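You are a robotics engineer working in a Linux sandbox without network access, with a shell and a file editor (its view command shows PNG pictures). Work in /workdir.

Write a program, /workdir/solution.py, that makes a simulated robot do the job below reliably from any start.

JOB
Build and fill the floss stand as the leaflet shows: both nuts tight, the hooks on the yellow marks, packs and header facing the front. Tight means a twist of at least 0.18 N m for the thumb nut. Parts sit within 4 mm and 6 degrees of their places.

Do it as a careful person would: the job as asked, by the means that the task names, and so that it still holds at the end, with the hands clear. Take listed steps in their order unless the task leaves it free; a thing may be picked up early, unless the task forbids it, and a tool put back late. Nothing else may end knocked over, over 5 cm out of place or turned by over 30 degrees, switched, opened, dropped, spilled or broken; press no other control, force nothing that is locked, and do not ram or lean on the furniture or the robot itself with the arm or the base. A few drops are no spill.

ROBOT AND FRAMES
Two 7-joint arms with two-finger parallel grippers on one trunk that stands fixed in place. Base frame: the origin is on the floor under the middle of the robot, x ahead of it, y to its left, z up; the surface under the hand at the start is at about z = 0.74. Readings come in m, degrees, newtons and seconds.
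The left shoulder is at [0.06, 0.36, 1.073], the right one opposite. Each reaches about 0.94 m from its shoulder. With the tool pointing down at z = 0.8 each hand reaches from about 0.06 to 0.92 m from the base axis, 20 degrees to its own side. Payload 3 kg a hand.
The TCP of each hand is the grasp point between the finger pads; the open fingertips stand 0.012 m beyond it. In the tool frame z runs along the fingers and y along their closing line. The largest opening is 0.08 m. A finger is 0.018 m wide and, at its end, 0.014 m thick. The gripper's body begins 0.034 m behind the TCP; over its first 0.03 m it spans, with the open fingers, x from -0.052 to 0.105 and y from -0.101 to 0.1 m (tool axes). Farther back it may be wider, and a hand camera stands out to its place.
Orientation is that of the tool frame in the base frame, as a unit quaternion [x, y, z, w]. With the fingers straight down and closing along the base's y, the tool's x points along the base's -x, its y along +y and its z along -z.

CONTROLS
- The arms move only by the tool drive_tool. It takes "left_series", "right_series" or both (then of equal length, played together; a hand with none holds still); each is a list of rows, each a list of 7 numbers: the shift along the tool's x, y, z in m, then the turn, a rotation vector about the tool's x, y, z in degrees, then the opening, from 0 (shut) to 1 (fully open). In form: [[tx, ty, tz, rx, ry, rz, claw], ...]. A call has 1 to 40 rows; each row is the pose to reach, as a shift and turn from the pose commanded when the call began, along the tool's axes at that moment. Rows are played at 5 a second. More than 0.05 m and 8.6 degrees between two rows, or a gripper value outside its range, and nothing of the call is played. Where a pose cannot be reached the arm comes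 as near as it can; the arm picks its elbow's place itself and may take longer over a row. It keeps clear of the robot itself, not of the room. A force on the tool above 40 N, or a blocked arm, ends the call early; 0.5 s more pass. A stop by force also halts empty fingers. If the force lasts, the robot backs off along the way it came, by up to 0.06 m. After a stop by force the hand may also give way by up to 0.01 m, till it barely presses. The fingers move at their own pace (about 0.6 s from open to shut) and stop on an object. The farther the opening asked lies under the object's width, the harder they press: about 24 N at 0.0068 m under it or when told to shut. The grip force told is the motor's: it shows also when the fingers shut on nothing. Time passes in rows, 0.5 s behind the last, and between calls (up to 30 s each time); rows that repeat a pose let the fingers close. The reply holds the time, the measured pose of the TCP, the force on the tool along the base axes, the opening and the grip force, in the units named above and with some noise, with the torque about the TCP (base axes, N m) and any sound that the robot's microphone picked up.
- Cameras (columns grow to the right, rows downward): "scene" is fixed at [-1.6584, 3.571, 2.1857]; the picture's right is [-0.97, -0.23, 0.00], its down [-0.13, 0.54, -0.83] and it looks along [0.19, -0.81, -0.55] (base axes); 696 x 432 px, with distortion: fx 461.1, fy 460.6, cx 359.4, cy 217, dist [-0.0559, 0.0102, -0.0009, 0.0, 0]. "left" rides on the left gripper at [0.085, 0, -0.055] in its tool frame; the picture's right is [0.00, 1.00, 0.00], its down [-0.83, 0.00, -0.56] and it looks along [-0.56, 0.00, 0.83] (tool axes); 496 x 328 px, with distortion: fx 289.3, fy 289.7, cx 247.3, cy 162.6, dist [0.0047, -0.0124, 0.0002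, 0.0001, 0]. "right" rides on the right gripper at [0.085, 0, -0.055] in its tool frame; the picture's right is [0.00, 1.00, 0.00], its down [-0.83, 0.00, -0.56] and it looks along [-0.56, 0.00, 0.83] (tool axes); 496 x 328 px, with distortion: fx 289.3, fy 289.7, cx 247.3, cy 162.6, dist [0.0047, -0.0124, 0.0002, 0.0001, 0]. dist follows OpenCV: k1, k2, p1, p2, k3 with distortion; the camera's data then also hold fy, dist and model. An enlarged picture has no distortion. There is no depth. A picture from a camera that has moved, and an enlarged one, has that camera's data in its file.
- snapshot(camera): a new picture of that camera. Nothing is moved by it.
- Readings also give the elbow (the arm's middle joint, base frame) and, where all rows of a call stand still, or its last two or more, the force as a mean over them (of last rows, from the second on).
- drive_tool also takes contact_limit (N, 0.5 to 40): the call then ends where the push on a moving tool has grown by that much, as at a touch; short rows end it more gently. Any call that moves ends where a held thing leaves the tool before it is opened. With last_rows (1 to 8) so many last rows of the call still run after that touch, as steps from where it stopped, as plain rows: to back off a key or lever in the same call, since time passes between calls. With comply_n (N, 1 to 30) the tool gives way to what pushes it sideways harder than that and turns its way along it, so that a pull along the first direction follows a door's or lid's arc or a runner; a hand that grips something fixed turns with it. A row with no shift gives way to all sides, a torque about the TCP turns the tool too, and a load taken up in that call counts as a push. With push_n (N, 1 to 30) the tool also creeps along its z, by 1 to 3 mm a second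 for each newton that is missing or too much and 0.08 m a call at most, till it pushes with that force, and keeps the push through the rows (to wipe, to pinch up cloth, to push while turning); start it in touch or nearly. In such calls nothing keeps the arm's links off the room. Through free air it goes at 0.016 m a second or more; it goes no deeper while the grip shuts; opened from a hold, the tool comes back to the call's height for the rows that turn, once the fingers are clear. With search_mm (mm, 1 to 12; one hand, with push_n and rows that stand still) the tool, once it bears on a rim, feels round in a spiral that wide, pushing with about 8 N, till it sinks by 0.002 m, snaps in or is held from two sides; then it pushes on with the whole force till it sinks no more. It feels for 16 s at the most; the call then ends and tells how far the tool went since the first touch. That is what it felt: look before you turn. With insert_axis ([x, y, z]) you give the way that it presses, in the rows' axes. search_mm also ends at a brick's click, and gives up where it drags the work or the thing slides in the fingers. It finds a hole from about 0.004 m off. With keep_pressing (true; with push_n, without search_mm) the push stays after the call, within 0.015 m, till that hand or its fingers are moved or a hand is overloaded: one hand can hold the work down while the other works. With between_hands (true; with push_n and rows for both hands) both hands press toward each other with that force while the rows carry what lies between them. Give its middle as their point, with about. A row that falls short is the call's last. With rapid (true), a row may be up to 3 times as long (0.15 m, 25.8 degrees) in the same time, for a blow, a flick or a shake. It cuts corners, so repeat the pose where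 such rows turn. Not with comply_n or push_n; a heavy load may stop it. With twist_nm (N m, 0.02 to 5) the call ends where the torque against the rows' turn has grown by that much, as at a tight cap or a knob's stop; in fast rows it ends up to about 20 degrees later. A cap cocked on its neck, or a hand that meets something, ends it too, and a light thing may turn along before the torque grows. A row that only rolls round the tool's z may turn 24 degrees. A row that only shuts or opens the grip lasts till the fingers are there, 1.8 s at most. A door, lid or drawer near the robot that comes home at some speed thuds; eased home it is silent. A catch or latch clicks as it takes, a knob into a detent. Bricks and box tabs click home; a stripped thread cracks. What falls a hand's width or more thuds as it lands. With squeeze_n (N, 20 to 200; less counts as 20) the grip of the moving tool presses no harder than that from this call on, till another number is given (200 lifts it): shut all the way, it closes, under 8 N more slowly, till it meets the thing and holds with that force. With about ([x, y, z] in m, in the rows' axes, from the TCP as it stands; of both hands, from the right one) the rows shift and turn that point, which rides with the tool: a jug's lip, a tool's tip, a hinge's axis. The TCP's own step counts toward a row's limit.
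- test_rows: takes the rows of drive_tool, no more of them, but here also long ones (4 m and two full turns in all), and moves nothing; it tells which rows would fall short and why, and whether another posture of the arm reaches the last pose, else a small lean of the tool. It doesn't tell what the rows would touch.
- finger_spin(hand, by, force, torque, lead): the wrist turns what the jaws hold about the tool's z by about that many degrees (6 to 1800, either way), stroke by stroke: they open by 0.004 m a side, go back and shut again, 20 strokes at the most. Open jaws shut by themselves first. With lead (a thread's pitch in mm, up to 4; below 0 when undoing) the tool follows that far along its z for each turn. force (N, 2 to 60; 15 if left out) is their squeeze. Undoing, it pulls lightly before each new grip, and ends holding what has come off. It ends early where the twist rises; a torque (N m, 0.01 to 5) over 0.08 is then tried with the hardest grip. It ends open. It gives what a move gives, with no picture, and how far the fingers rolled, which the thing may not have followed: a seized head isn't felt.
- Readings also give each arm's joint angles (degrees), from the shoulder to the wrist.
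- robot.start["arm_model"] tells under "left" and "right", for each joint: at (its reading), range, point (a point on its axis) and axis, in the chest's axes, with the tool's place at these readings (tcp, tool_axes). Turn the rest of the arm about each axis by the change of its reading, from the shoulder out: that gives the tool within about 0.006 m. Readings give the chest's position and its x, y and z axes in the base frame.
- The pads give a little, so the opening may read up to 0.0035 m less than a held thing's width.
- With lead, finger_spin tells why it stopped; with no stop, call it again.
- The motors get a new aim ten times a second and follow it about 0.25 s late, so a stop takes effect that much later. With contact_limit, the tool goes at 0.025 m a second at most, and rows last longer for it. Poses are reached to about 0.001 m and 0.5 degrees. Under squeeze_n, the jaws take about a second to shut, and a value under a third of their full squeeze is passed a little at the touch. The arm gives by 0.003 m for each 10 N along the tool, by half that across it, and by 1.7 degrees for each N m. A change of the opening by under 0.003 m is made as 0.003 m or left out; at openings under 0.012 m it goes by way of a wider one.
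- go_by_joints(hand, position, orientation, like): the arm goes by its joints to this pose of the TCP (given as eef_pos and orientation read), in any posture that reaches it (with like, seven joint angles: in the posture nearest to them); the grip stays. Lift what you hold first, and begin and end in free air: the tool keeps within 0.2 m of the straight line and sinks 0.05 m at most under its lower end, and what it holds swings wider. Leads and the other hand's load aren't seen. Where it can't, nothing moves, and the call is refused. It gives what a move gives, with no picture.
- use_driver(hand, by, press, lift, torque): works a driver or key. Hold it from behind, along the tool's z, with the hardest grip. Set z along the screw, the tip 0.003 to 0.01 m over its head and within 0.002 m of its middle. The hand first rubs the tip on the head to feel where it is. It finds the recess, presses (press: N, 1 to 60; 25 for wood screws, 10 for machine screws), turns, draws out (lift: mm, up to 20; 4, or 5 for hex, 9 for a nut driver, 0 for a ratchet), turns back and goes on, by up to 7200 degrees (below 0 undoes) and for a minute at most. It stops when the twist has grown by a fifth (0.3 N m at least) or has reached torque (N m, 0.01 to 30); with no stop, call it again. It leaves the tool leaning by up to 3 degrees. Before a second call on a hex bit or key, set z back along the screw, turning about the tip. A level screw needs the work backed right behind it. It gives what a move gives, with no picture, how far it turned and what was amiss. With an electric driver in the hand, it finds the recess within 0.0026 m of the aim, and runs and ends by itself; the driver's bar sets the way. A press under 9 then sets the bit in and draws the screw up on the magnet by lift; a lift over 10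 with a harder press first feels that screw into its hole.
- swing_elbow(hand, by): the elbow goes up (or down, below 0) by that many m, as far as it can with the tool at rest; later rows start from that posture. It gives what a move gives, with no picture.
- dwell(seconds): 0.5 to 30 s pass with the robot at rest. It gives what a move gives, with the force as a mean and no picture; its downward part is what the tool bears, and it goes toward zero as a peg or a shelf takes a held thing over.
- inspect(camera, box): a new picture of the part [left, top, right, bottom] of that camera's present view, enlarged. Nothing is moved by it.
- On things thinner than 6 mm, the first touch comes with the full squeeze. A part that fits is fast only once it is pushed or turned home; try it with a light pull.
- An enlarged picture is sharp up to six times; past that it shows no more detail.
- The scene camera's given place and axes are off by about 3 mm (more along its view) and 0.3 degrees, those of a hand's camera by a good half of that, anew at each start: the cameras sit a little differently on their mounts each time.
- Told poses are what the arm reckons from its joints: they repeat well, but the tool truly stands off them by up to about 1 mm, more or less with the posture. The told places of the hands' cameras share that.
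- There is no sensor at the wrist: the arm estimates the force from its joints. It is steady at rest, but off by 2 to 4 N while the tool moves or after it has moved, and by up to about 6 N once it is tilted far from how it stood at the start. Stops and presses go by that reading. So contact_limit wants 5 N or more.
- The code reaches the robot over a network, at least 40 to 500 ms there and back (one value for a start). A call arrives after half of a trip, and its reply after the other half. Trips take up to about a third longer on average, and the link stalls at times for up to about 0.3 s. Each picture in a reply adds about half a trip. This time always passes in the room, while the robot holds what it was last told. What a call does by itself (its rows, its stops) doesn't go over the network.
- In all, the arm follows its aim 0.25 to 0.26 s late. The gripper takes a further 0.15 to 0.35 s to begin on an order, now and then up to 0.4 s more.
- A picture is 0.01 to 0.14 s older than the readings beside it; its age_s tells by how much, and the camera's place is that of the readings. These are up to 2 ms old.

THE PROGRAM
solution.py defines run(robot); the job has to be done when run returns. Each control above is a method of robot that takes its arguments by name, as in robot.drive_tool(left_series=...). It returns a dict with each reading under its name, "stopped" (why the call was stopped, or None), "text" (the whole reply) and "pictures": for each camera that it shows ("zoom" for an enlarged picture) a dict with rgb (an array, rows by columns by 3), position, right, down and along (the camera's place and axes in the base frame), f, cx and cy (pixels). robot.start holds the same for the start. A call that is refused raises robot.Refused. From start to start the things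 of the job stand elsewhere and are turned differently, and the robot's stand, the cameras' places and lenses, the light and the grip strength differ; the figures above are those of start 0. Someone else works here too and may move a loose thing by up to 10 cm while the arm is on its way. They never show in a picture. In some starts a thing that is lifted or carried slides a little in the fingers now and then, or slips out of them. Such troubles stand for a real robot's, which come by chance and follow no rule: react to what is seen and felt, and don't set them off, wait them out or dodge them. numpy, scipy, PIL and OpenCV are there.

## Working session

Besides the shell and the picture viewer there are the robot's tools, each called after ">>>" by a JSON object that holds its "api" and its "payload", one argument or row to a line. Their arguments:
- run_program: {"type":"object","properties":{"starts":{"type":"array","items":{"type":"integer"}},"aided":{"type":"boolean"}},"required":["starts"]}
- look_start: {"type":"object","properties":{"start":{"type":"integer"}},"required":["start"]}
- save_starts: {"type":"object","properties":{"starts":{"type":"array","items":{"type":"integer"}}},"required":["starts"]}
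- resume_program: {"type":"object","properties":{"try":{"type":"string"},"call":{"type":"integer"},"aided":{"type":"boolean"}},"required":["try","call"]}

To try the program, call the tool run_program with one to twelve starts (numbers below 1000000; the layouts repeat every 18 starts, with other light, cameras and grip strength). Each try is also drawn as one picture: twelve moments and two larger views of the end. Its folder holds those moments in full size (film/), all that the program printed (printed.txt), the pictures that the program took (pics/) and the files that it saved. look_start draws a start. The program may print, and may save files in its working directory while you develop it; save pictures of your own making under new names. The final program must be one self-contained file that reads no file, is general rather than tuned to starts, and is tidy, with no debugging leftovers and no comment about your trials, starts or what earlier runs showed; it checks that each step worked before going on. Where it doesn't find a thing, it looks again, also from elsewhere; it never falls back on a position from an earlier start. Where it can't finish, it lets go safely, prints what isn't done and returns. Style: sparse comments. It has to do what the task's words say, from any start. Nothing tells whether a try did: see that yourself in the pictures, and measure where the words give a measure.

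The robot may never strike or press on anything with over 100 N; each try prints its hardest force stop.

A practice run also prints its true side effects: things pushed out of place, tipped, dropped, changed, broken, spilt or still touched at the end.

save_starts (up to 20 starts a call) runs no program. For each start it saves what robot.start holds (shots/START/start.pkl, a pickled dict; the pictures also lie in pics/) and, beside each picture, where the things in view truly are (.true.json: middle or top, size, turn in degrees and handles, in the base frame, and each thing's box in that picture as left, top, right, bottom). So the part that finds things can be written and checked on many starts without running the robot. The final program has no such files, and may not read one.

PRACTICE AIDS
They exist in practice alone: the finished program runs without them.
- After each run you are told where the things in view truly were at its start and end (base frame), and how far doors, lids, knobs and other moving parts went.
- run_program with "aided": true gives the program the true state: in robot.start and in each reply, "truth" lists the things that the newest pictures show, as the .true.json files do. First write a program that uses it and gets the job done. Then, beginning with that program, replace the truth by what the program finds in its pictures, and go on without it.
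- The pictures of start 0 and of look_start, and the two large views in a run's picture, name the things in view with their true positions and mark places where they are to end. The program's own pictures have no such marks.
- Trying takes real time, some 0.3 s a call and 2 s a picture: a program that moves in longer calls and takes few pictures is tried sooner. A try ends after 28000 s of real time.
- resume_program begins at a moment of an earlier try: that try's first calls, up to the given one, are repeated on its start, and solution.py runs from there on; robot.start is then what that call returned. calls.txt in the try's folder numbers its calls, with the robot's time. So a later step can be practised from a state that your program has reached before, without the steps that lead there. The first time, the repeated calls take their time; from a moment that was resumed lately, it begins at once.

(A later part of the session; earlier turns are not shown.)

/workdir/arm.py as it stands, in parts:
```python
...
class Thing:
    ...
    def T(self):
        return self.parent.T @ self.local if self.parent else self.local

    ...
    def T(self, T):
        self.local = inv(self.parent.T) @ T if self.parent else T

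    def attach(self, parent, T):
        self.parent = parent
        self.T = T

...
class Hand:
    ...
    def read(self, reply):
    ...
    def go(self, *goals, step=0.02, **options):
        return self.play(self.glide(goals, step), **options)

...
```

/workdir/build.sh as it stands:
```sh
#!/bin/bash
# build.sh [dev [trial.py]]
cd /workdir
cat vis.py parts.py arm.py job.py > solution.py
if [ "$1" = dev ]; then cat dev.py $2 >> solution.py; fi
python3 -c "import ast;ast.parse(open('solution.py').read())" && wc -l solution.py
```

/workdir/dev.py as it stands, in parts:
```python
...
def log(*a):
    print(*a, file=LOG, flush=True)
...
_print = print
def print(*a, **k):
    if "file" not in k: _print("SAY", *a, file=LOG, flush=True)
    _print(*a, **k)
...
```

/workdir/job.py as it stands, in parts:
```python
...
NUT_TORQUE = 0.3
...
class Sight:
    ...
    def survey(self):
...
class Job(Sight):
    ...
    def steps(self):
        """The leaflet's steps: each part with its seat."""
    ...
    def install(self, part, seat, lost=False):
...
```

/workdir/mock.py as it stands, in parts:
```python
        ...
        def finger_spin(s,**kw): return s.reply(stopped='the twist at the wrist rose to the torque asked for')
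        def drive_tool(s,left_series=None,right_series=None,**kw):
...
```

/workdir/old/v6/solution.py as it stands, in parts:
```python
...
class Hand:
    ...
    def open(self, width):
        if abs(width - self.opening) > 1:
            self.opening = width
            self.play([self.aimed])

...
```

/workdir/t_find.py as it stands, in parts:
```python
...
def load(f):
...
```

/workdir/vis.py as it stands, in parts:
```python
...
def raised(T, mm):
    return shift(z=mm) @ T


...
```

>>> {"api": "resume_program", "payload": {
  "try": "040_start233",
  "call": 192,
  "aided": true
}}

```text
start 233: the program ran to its end; ended at 823 s after 23 calls; force stops 0; side effects: hs nut1 is still touched; picture: runs/042_start233/film.png
truly, at the start (base frame, m): stand post middle [0.845, 0.167, 0.831], turned -62.0 degrees; stand post middle [0.876, 0.108, 0.831], turned -62.0 degrees; cross bar middle [0.617, -0.03, 0.759], turned -94.0 degrees; display hook middle [0.619, 0.327, 0.78], turned -79.0 degrees; display hook middle [0.631, 0.266, 0.78], turned -79.0 degrees; display hook middle [0.643, 0.205, 0.78], turned -79.0 degrees; mint floss pack middle [0.631, -0.329, 0.8], turned -106.0 degrees; waxed floss pack middle [0.608, -0.406, 0.8], turned -106.0 degrees; berry floss pack middle [0.653, -0.252, 0.8], turned -106.0 degrees; header card middle [0.838, -0.348, 0.784], turned -108.0 degrees; thumb nut middle [0.803, 0.421, 0.748], turned -68.0 degrees; thumb nut middle [0.858, 0.35, 0.748], turned -104.0 degrees; pack holder middle [0.638, -0.331, 0.75], turned -106.0 degrees; hook holder middle [0.657, 0.271, 0.76], turned -79.0 degrees; stand base middle [0.725, 0.0, 0.764], turned -90.0 degrees; header holder middle [0.838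, -0.348, 0.75], turned -108.0 degrees
truly, at the end (base frame, m): stand post middle [0.765, 0.125, 0.833], turned -91.0 degrees; stand post middle [0.765, -0.125, 0.833], turned -91.0 degrees; cross bar middle [0.765, 0.0, 0.907], turned -90.0 degrees; display hook middle [0.619, 0.327, 0.78], turned -79.0 degrees; display hook middle [0.631, 0.266, 0.78], turned -79.0 degrees; display hook middle [0.643, 0.205, 0.78], turned -79.0 degrees; mint floss pack middle [0.631, -0.329, 0.8], turned -106.0 degrees; waxed floss pack middle [0.608, -0.406, 0.8], turned -106.0 degrees; berry floss pack middle [0.653, -0.252, 0.8], turned -106.0 degrees; header card middle [0.838, -0.348, 0.784], turned -108.0 degrees; thumb nut middle [0.765, 0.125, 0.916], turned -117.0 degrees; thumb nut middle [0.765, -0.125, 0.916], turned 110.0 degrees; stand base middle [0.725, 0.0, 0.764], turned -90.0 degrees; header holder middle [0.838, -0.348, 0.75], turned -108.0 degrees; pack holder middle [0.638, -0.331, 0.75], turned -106.0 degrees; post block middle [0.86, 0.137, 0.758], turned -62.0 degrees
right [0.7643, -0.1259, 0.9256] width 0.0427 (0.916, 115.0)
grip 28.2 torque:nut yaw -0.01:115.0 0.16:114.0 0.17:114.0 0.27:113.0 0.24:113.0 0.20:112.0 0.16:112.0 0.16:111.0 0.16:111.0 0.15:110.0
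```

>>> {"api": "resume_program", "payload": {
  "try": "040_start230",
  "call": 158,
  "aided": true
}}

```text
start 230: the program ran to its end; ended at 492 s after 29 calls; force stops 0; side effects: hs nut0 is still touched; picture: runs/043_start230/film.png
truly, at the start (base frame, m): stand post middle [0.865, 0.169, 0.831], turned -87.0 degrees; stand post middle [0.868, 0.103, 0.831], turned -87.0 degrees; cross bar middle [0.575, 0.029, 0.759], turned -85.0 degrees; display hook middle [0.58, 0.348, 0.78], turned -75.0 degrees; display hook middle [0.596, 0.289, 0.78], turned -75.0 degrees; display hook middle [0.612, 0.229, 0.78], turned -75.0 degrees; mint floss pack middle [0.65, -0.349, 0.8], turned -115.0 degrees; waxed floss pack middle [0.615, -0.422, 0.8], turned -115.0 degrees; berry floss pack middle [0.684, -0.277, 0.8], turned -115.0 degrees; header card middle [0.848, -0.272, 0.784], turned -80.0 degrees; thumb nut middle [0.755, 0.359, 0.748], turned -118.0 degrees; thumb nut middle [0.838, 0.357, 0.748], turned -120.0 degrees; hook holder middle [0.622, 0.295, 0.76], turned -75.0 degrees; pack holder middle [0.657, -0.353, 0.75], turned -115.0 degrees; stand base middle [0.725, 0.0, 0.764], turned -90.0 degrees; post block middle [0.867, 0.136, 0.758], turned -87.0 degrees
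truly, at the end (base frame, m): stand post middle [0.765, 0.125, 0.834], turned 178.0 degrees; stand post middle [0.764, -0.125, 0.834], turned -90.0 degrees; cross bar middle [0.764, 0.0, 0.907], turned -91.0 degrees; display hook middle [0.58, 0.348, 0.78], turned -75.0 degrees; display hook middle [0.596, 0.289, 0.78], turned -75.0 degrees; display hook middle [0.612, 0.229, 0.78], turned -75.0 degrees; mint floss pack middle [0.65, -0.349, 0.8], turned -115.0 degrees; waxed floss pack middle [0.615, -0.422, 0.8], turned -115.0 degrees; berry floss pack middle [0.684, -0.277, 0.8], turned -115.0 degrees; header card middle [0.848, -0.272, 0.784], turned -80.0 degrees; thumb nut middle [0.765, 0.125, 0.916], turned -168.0 degrees; post block middle [0.867, 0.136, 0.758], turned -87.0 degrees; stand base middle [0.725, 0.0, 0.764], turned -90.0 degrees; hook holder middle [0.622, 0.295, 0.76], turned -75.0 degrees; leaflet middle [1.102, -0.088, 0.873], turned -108.0 degrees; header holder middle [0.848, -0.272, 0.75], turned -80.0 degrees
left [0.7637, 0.1229, 0.9313] width 0.027 (0.922, -144.0)
None [0.7637, 0.1244, 0.9276] ['fingers rolled: 1070.0', 'strokes: 7'] (0.919, -127.0)
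None [0.7634, 0.1241, 0.9252] ['fingers rolled: 900.0', 'strokes: 6'] (0.916, 57.0)
the twist at the wrist rose to the torque asked for [0.7644, 0.1225, 0.9249] ['fingers rolled: 397.0', 'strokes: 5'] (0.916, -164.0)
grip 26.9 torque:nut yaw -0.11:-164.0 -0.01:-165.0 0.13:-165.0 0.26:-165.0 0.25:-166.0 0.14:-166.0 0.22:-166.0 0.19:-167.0 0.22:-167.0 0.07:-168.0
```

```bash
cd /workdir && ./build.sh && md5sum solution.py
```

```text
1752 solution.py
00085474052c96b85c08865b7ef0e3df  solution.py
```

```bash
cd /workdir && md5sum solution.py && cat > v/probe.py <<'EOF'
import numpy as np, json
from scipy.spatial.transform import Rotation
PLAN = [(-3, 25), (3, 55)]
def run(r):
    s = r.dwell(seconds=0.5)
    h = min(("left", "right"), key=lambda h: abs(s[h + "_eef_pos"][2] - 0.93))
    p = np.array(s[h + "_eef_pos"])
    print([l for l in s["text"].split("\n") if "joints allow" in l and l.startswith(h)])
    def truth():
        ts = r.snapshot(camera=h)["truth"]
        return [next((t.get("yaw") for t in ts if k in t["name"] and np.linalg.norm(np.array(t["centre"])[:2] - p[:2]) < 0.02), None) for k in ("nut", "stand post")]
    def rec(tag, a):
        q = [a] + [r.dwell(seconds=0.5) for _ in range(3)]
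        R = Rotation.from_quat(a[h + "_orientation"]).as_matrix()
        note = [l for l in a["text"].split("\n") if l and not l.startswith(("time_s", "left", "right", "chest", "truth", "hardest"))]
        data.append(dict(tag=tag, tz=[b[h + "_ft_torque"][2] for b in q], F=a[h + "_ft_force"], yaw=float(np.degrees(np.arctan2(R[1, 0], R[0, 0]))), true=truth(), w=a[h + "_width"], g=a[h + "_finger_force"], note=note, stop=a["stopped"]))
        json.dump(data, open("curve.json", "w"))
    data = []
    rec("open", s)
    rec("shut", r.drive_tool(**{h + "_series": [[0] * 7] * 8}, squeeze_n=200))
    for step, n in PLAN:
        for k in range(n):
            rec(step, r.drive_tool(**{h + "_series": [[0, 0, 0, 0, 0, step * f, 0] for f in (0.33, 0.67, 1, 1)]}))
EOF
cat > v/curve.py <<'EOF'
import json, sys, numpy as np
for d in json.load(open(sys.argv[1] + "/curve.json")):
    print(d["tag"], f"hand {d['yaw']:.1f} true {d['true']} tz {np.mean(d['tz']):.3f}+-{np.std(d['tz']):.3f} w {d['w']*1000:.1f}", d["note"] or "", d["stop"] or "")
EOF
cp v/probe.py solution.py
```

```text
00085474052c96b85c08865b7ef0e3df  solution.py
```

>>> {"api": "resume_program", "payload": {
  "try": "040_start233",
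  "call": 192,
  "aided": true
}}

```text
start 233: the program ran to its end; ended at 1194 s after 410 calls; force stops 0; side effects: hs nut1 is still touched; picture: runs/044_start233/film.png
truly, at the start (base frame, m): stand post middle [0.845, 0.167, 0.831], turned -62.0 degrees; stand post middle [0.876, 0.108, 0.831], turned -62.0 degrees; cross bar middle [0.617, -0.03, 0.759], turned -94.0 degrees; display hook middle [0.619, 0.327, 0.78], turned -79.0 degrees; display hook middle [0.631, 0.266, 0.78], turned -79.0 degrees; display hook middle [0.643, 0.205, 0.78], turned -79.0 degrees; mint floss pack middle [0.631, -0.329, 0.8], turned -106.0 degrees; waxed floss pack middle [0.608, -0.406, 0.8], turned -106.0 degrees; berry floss pack middle [0.653, -0.252, 0.8], turned -106.0 degrees; header card middle [0.838, -0.348, 0.784], turned -108.0 degrees; thumb nut middle [0.803, 0.421, 0.748], turned -68.0 degrees; thumb nut middle [0.858, 0.35, 0.748], turned -104.0 degrees; pack holder middle [0.638, -0.331, 0.75], turned -106.0 degrees; hook holder middle [0.657, 0.271, 0.76], turned -79.0 degrees; stand base middle [0.725, 0.0, 0.764], turned -90.0 degrees; header holder middle [0.838, -0.348, 0.75], turned -108.0 degrees
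truly, at the end (base frame, m): stand post middle [0.765, 0.124, 0.834], turned -91.0 degrees; stand post middle [0.765, -0.126, 0.833], turned -92.0 degrees; cross bar middle [0.765, 0.0, 0.907], turned -90.0 degrees; mint floss pack middle [0.631, -0.329, 0.8], turned -106.0 degrees; waxed floss pack middle [0.608, -0.406, 0.8], turned -106.0 degrees; berry floss pack middle [0.653, -0.252, 0.8], turned -106.0 degrees; header card middle [0.838, -0.348, 0.784], turned -108.0 degrees; thumb nut middle [0.765, 0.124, 0.916], turned -116.0 degrees; thumb nut middle [0.765, -0.126, 0.916], turned 99.0 degrees; stand base middle [0.725, 0.0, 0.764], turned -90.0 degrees; header holder middle [0.838, -0.348, 0.75], turned -108.0 degrees; pack holder middle [0.638, -0.331, 0.75], turned -106.0 degrees; post block middle [0.86, 0.137, 0.758], turned -62.0 degrees; hook holder middle [0.657, 0.271, 0.76], turned -79.0 degrees; leaflet middle [1.086, 0.116, 0.873], turned -106.0 degrees
[]
```

```bash
cd /workdir && ./build.sh && md5sum solution.py && python3 v/curve.py $(ls -d runs/* | tail -1) | cut -c1-130
```

```text
1752 solution.py
00085474052c96b85c08865b7ef0e3df  solution.py
open hand -144.8 true [115.0, -91.0] tz -0.030+-0.000 w 42.7  
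shut hand -144.8 true [115.0, -91.0] tz -0.030+-0.016 w 26.7  
-3 hand -142.3 true [115.0, -91.0] tz -0.035+-0.035 w 26.6  
-3 hand -139.5 true [115.0, -91.0] tz -0.090+-0.055 w 26.6  
-3 hand -136.5 true [118.0, -91.0] tz -0.170+-0.066 w 26.6  
-3 hand -133.5 true [121.0, -91.0] tz -0.300+-0.066 w 26.6  
-3 hand -130.4 true [124.0, -91.0] tz -0.078+-0.041 w 26.6  
-3 hand -127.4 true [127.0, -91.0] tz -0.040+-0.025 w 26.6  
-3 hand -124.2 true [130.0, -91.0] tz -0.035+-0.025 w 26.6  
-3 hand -121.3 true [133.0, -91.0] tz -0.160+-0.027 w 26.6  
-3 hand -118.2 true [136.0, -91.0] tz -0.178+-0.018 w 26.6  
-3 hand -115.2 true [139.0, -91.0] tz -0.168+-0.011 w 26.6  
-3 hand -112.0 true [142.0, -91.0] tz -0.092+-0.004 w 26.6  
-3 hand -109.0 true [145.0, -91.0] tz -0.128+-0.004 w 26.6  
-3 hand -105.8 true [148.0, -91.0] tz -0.095+-0.005 w 26.6  
-3 hand -103.1 true [151.0, -91.0] tz -0.065+-0.005 w 26.6  
-3 hand -100.2 true [154.0, -91.0] tz -0.140+-0.007 w 26.6  
-3 hand -97.2 true [157.0, -90.0] tz -0.020+-0.000 w 26.6  
-3 hand -94.3 true [160.0, -89.0] tz -0.040+-0.000 w 26.6  
-3 hand -91.1 true [163.0, -89.0] tz -0.025+-0.005 w 26.6  
-3 hand -87.8 true [167.0, -89.0] tz 0.030+-0.000 w 26.6  
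-3 hand -85.1 true [169.0, -89.0] tz 0.048+-0.004 w 26.6  
-3 hand -81.8 true [172.0, -89.0] tz 0.028+-0.004 w 26.6  
-3 hand -79.2 true [175.0, -89.0] tz 0.120+-0.000 w 26.6  
-3 hand -75.9 true [178.0, -88.0] tz -0.085+-0.005 w 26.6  
-3 hand -73.2 true [-179.0, -89.0] tz -0.090+-0.000 w 26.6  
-3 hand -70.2 true [-176.0, -89.0] tz -0.048+-0.004 w 26.6  
3 hand -72.8 true [-178.0, -91.0] tz -0.045+-0.005 w 26.6  
3 hand -75.9 true [179.0, -92.0] tz -0.003+-0.004 w 26.6  
3 hand -78.9 true [176.0, -92.0] tz 0.038+-0.004 w 26.6  
3 hand -82.0 true [172.0, -92.0] tz -0.090+-0.000 w 26.6  
3 hand -84.8 true [170.0, -91.0] tz -0.095+-0.005 w 26.6  
3 hand -87.7 true [167.0, -92.0] tz -0.033+-0.004 w 26.6  
3 hand -91.0 true [163.0, -92.0] tz -0.060+-0.000 w 26.6  
3 hand -94.1 true [160.0, -92.0] tz -0.107+-0.004 w 26.6  
3 hand -96.8 true [158.0, -92.0] tz -0.098+-0.004 w 26.6  
3 hand -100.0 true [154.0, -92.0] tz 0.060+-0.000 w 26.6  
3 hand -103.1 true [151.0, -92.0] tz 0.073+-0.008 w 26.6  
3 hand -105.8 true [148.0, -92.0] tz 0.135+-0.015 w 26.6  
3 hand -108.7 true [146.0, -92.0] tz 0.068+-0.015 w 26.6  
3 hand -111.8 true [143.0, -92.0] tz 0.005+-0.032 w 26.6  
3 hand -114.7 true [140.0, -92.0] tz 0.005+-0.027 w 26.6  
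3 hand -117.6 true [137.0, -92.0] tz 0.017+-0.054 w 26.6  
3 hand -120.7 true [134.0, -92.0] tz 0.045+-0.063 w 26.6  
3 hand -123.7 true [131.0, -92.0] tz 0.143+-0.054 w 26.6  
3 hand -126.7 true [128.0, -92.0] tz 0.115+-0.054 w 26.6  
3 hand -129.7 true [125.0, -92.0] tz 0.173+-0.051 w 26.6  
3 hand -132.4 true [122.0, -92.0] tz 0.212+-0.043 w 26.6  
3 hand -135.4 true [120.0, -92.0] tz 0.265+-0.059 w 26.6  
3 hand -138.4 true [117.0, -92.0] tz 0.247+-0.036 w 26.6  
3 hand -141.4 true [115.0, -92.0] tz 0.250+-0.106 w 26.6  
3 hand -144.4 true [112.0, -92.0] tz 0.185+-0.113 w 26.6  
3 hand -147.4 true [110.0, -92.0] tz 0.282+-0.091 w 26.6  
3 hand -150.2 true [107.0, -92.0] tz 0.305+-0.130 w 26.6  
3 hand -153.5 true [106.0, -92.0] tz 0.137+-0.083 w 26.7  
3 hand -156.3 true [105.0, -92.0] tz 0.275+-0.064 w 26.9  
3 hand -159.3 true [105.0, -92.0] tz 0.218+-0.057 w 27.0  
3 hand -162.3 true [105.0, -92.0] tz 0.137+-0.049 w 27.0  
3 hand -165.6 true [105.0, -92.0] tz 0.085+-0.050 w 27.0  
3 hand -168.5 true [104.0, -92.0] tz 0.090+-0.025 w 27.0  
3 hand -171.9 true [104.0, -92.0] tz 0.138+-0.063 w 27.0  
3 hand -174.8 true [104.0, -92.0] tz 0.082+-0.045 w 26.9  
3 hand -177.8 true [104.0, -92.0] tz -0.013+-0.043 w 26.6  
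3 hand 179.3 true [104.0, -92.0] tz 0.100+-0.072 w 26.6  
3 hand 176.7 true [104.0, -92.0] tz 0.147+-0.109 w 26.6  
3 hand 173.7 true [103.0, -92.0] tz 0.282+-0.052 w 26.7  
3 hand 170.5 true [103.0, -92.0] tz 0.125+-0.069 w 26.9  
3 hand 167.7 true [102.0, -92.0] tz 0.225+-0.059 w 27.0  
3 hand 164.4 true [102.0, -92.0] tz 0.125+-0.057 w 27.0  
3 hand 161.4 true [102.0, -92.0] tz 0.068+-0.033 w 27.0  
3 hand 158.4 true [102.0, -92.0] tz 0.087+-0.025 w 27.0  
3 hand 155.3 true [102.0, -92.0] tz 0.073+-0.036 w 27.0  
3 hand 152.0 true [102.0, -92.0] tz 0.035+-0.021 w 26.7  
3 hand 149.1 true [102.0, -92.0] tz 0.035+-0.015 w 26.6  
3 hand 146.5 true [101.0, -92.0] tz 0.103+-0.048 w 26.6  
3 hand 143.6 true [101.0, -92.0] tz 0.182+-0.061 w 26.6  
3 hand 140.7 true [100.0, -92.0] tz 0.130+-0.067 w 26.7  
3 hand 137.5 true [100.0, -92.0] tz 0.193+-0.056 w 26.9  
3 hand 134.7 true [99.0, -92.0] tz 0.147+-0.045 w 27.0  
3 hand 131.6 true [99.0, -92.0] tz 0.180+-0.025 w 27.0  
3 hand 128.6 true [99.0, -92.0] tz 0.067+-0.025 w 27.0  
3 hand 125.3 true [99.0, -92.0] tz 0.250+-0.007 w 27.0  
```

```bash
cd /workdir && md5sum solution.py && python3 - <<'EOF'
import json, numpy as np
D = json.load(open("runs/044_start233/curve.json"))
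for d in D[2:8] + D[42:62]:
    print(d["tag"], d["true"][0], d["tz"], d["F"], d["g"])
up = [d for d in D[27:] if 106 <= d["true"][0] <= 180 or d["true"][0] < 0][:27]
x = np.array([d["true"][0] % 360 for d in up]); y = np.array([d["tz"][0] for d in up])
for snug in (165, 160, 155, 150, 145, 140):
    A = np.c_[np.ones(len(x)), np.maximum(snug - x, 0)]
    c, res, *_ = np.linalg.lstsq(A, y, rcond=None)
    print(snug, "offset %.3f slope %.4f rms %.3f at115 %.3f" % (c[0], c[1], np.sqrt(res[0] / len(x)), c[1] * (snug - 115)))
EOF
python3 - <<'EOF'
import json, glob
f = sorted(glob.glob("/workdir/shots/*/pics/*left.true.json"))[0]
t = json.load(open(f)); t = t if isinstance(t, list) else t.get("things", t)
print([x for x in t if "nut" in x["name"]][:1])
EOF
```

```text
00085474052c96b85c08865b7ef0e3df  solution.py
-3 115.0 [-0.07, -0.06, -0.03, 0.02] [-2.3, -0.2, 0.3] 27.5
-3 115.0 [-0.18, -0.09, -0.05, -0.04] [-2.6, 0.3, 0.3] 27.9
-3 118.0 [-0.25, -0.22, -0.11, -0.1] [-0.7, 0.3, -0.9] 27.7
-3 121.0 [-0.4, -0.31, -0.27, -0.22] [-1.6, 0.2, -1.7] 27.9
-3 124.0 [-0.13, -0.1, -0.06, -0.02] [-1.9, -0.4, -1.0] 27.3
-3 127.0 [-0.06, -0.07, -0.02, -0.01] [-1.7, 0.8, -0.8] 27.9
3 137.0 [0.06, -0.02, 0.08, -0.05] [-2.1, -2.7, 0.1] 27.5
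3 134.0 [0.11, -0.04, 0.1, 0.01] [-2.8, -2.1, 0.4] 28.4
3 131.0 [0.2, 0.19, 0.07, 0.11] [-2.8, -0.2, 0.1] 28.6
3 128.0 [0.17, 0.03, 0.15, 0.11] [-2.7, 0.1, -1.8] 28.1
3 125.0 [0.18, 0.23, 0.19, 0.09] [-3.9, -0.2, -1.1] 27.6
3 122.0 [0.27, 0.22, 0.15, 0.21] [-2.9, -0.3, -1.3] 28.5
3 120.0 [0.33, 0.29, 0.27, 0.17] [-3.9, -0.5, -0.7] 28.4
3 117.0 [0.29, 0.25, 0.26, 0.19] [-3.8, -1.6, -0.7] 28.0
3 115.0 [0.35, 0.36, 0.16, 0.13] [-3.8, -1.8, -1.1] 28.2
3 112.0 [0.29, 0.3, 0.11, 0.04] [-4.9, -2.2, -1.6] 27.8
3 110.0 [0.42, 0.31, 0.2, 0.2] [-4.6, -1.7, 0.0] 28.0
3 107.0 [0.49, 0.36, 0.21, 0.16] [-3.5, -1.9, 0.1] 28.2
3 106.0 [0.26, 0.09, 0.04, 0.16] [-3.0, -1.7, -1.2] 28.2
3 105.0 [0.37, 0.27, 0.27, 0.19] [-1.9, -1.0, -0.8] 28.2
3 105.0 [0.22, 0.23, 0.13, 0.29] [-1.6, -2.2, -0.7] 28.4
3 105.0 [0.2, 0.17, 0.1, 0.08] [-2.4, -1.0, -1.6] 28.1
3 105.0 [0.13, 0.11, 0.0, 0.1] [-3.2, -0.5, -0.7] 27.6
3 104.0 [0.05, 0.09, 0.1, 0.12] [-2.4, -1.5, 0.2] 28.3
3 104.0 [0.19, 0.08, 0.21, 0.07] [-3.0, -0.6, -0.1] 28.2
3 104.0 [0.13, 0.06, 0.02, 0.12] [-3.8, -0.2, -0.4] 28.0
165 offset -0.071 slope 0.0078 rms 0.062 at115 0.388
160 offset -0.056 slope 0.0084 rms 0.058 at115 0.380
155 offset -0.041 slope 0.0093 rms 0.058 at115 0.371
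150 offset -0.026 slope 0.0103 rms 0.061 at115 0.361
145 offset -0.012 slope 0.0118 rms 0.062 at115 0.353
140 offset 0.000 slope 0.0138 rms 0.062 at115 0.346
[{'name': 'thumb nut', 'centre': [0.752, 0.23, 0.748], 'size': [0.028, 0.028, 0.016], 'yaw': -121.0, 'tilt': 0, 'foot_top_z': [0.74, 0.756], 'box': [189, 168, 210, 189]}]
```

```bash
cd /workdir && cat > v/twist_trial.py <<'EOF'
import json
CURVES = []
def measure(r, hand):
    h, p = hand.side, hand.T[:3, 3]
    def yaw():
        ts = r.snapshot(camera=h)["truth"]
        return next((t.get("yaw") for t in ts if "nut" in t["name"] and np.linalg.norm(np.array(t["centre"])[:2] - p[:2]) < 0.02), None)
    first, rows = yaw(), []
    a = r.drive_tool(**{h + "_series": [[0] * 7] * 8}, squeeze_n=200)
    r.drive_tool(**{h + "_series": [[0, 0, 0, 0, 0, -3 * k, 0] for k in range(1, 26)]})
    for k in range(29):
        a = r.drive_tool(**{h + "_series": [[0, 0, 0, 0, 0, 3 * f, 0] for f in (0.33, 0.67, 1, 1)]})
        rows.append((yaw() if k % 2 == 0 else None, a[h + "_ft_torque"][2], "crack" in a["text"]))
    hand.read(r.drive_tool(**{h + "_series": [[0] * 6 + [0.53]] * 4}))
    return dict(hand=h, first=first, grip=a[h + "_finger_force"], rows=rows)
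def tighten(self, hand, nut, seat):
    nut.attach(None, seat.goal)
    nut.tight = False
    for n in range(5):
        stopped = hand.read(self.robot.finger_spin(hand=hand.side, by=1800, force=15, torque=NUT_TORQUE, lead=1.0))
        if stopped:
            nut.tight = "rose to the torque" in stopped
            break
    if nut.tight:
        CURVES.append(dict(measure(self.robot.r, hand), calls=n + 1)); json.dump(CURVES, open("curves.json", "w"))
    hand.opening = hand.width
    hand.go(raised(hand.T, 40))
Job.tighten = tighten
def trial(robot):
    job = Job(robot); job.survey()
    for part, seat in job.steps()[:5]: job.install(part, seat)
print = lambda *a, **k: _print(*a, **k) if "file" in k else log("SAY", *a)
EOF
cat > v/twists.py <<'EOF'
import json, sys, glob, numpy as np
pool = []
for f in sorted(glob.glob(f"runs/{sys.argv[1]}_*/curves.json")):
    for c in json.load(open(f)):
        k = [i for i, r in enumerate(c["rows"]) if r[0] is not None]
        x = np.interp(range(len(c["rows"])), k, [(c["first"] - c["rows"][i][0] + 180) % 360 - 180 for i in k])
        y = np.array([r[1] for r in c["rows"]]); use = x < 5
        fits = []
        for snug in range(-66, -9):
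            A = np.c_[np.ones(len(x)), np.maximum(x - snug, 0)][use]
            co = np.linalg.lstsq(A, y[use], rcond=None)[0]; fits.append((np.sqrt(np.mean((A @ co - y[use]) ** 2)), snug, *co))
        rms, snug, off, slope = min(fits); at = (np.abs(x) < 4.5)
        print(f.split("/")[1], c["hand"][0], f"calls {c['calls']} grip {c['grip']:.0f} snug {snug} slope {slope:.4f} offset {off:+.2f} rms {rms:.2f} twist {-snug * slope:.2f} raw {y[at].mean():.2f} further {x.max():.0f}", "CRACK" if any(r[2] for r in c["rows"]) else "")
EOF
./build.sh dev v/twist_trial.py
```

```text
1904 solution.py
```

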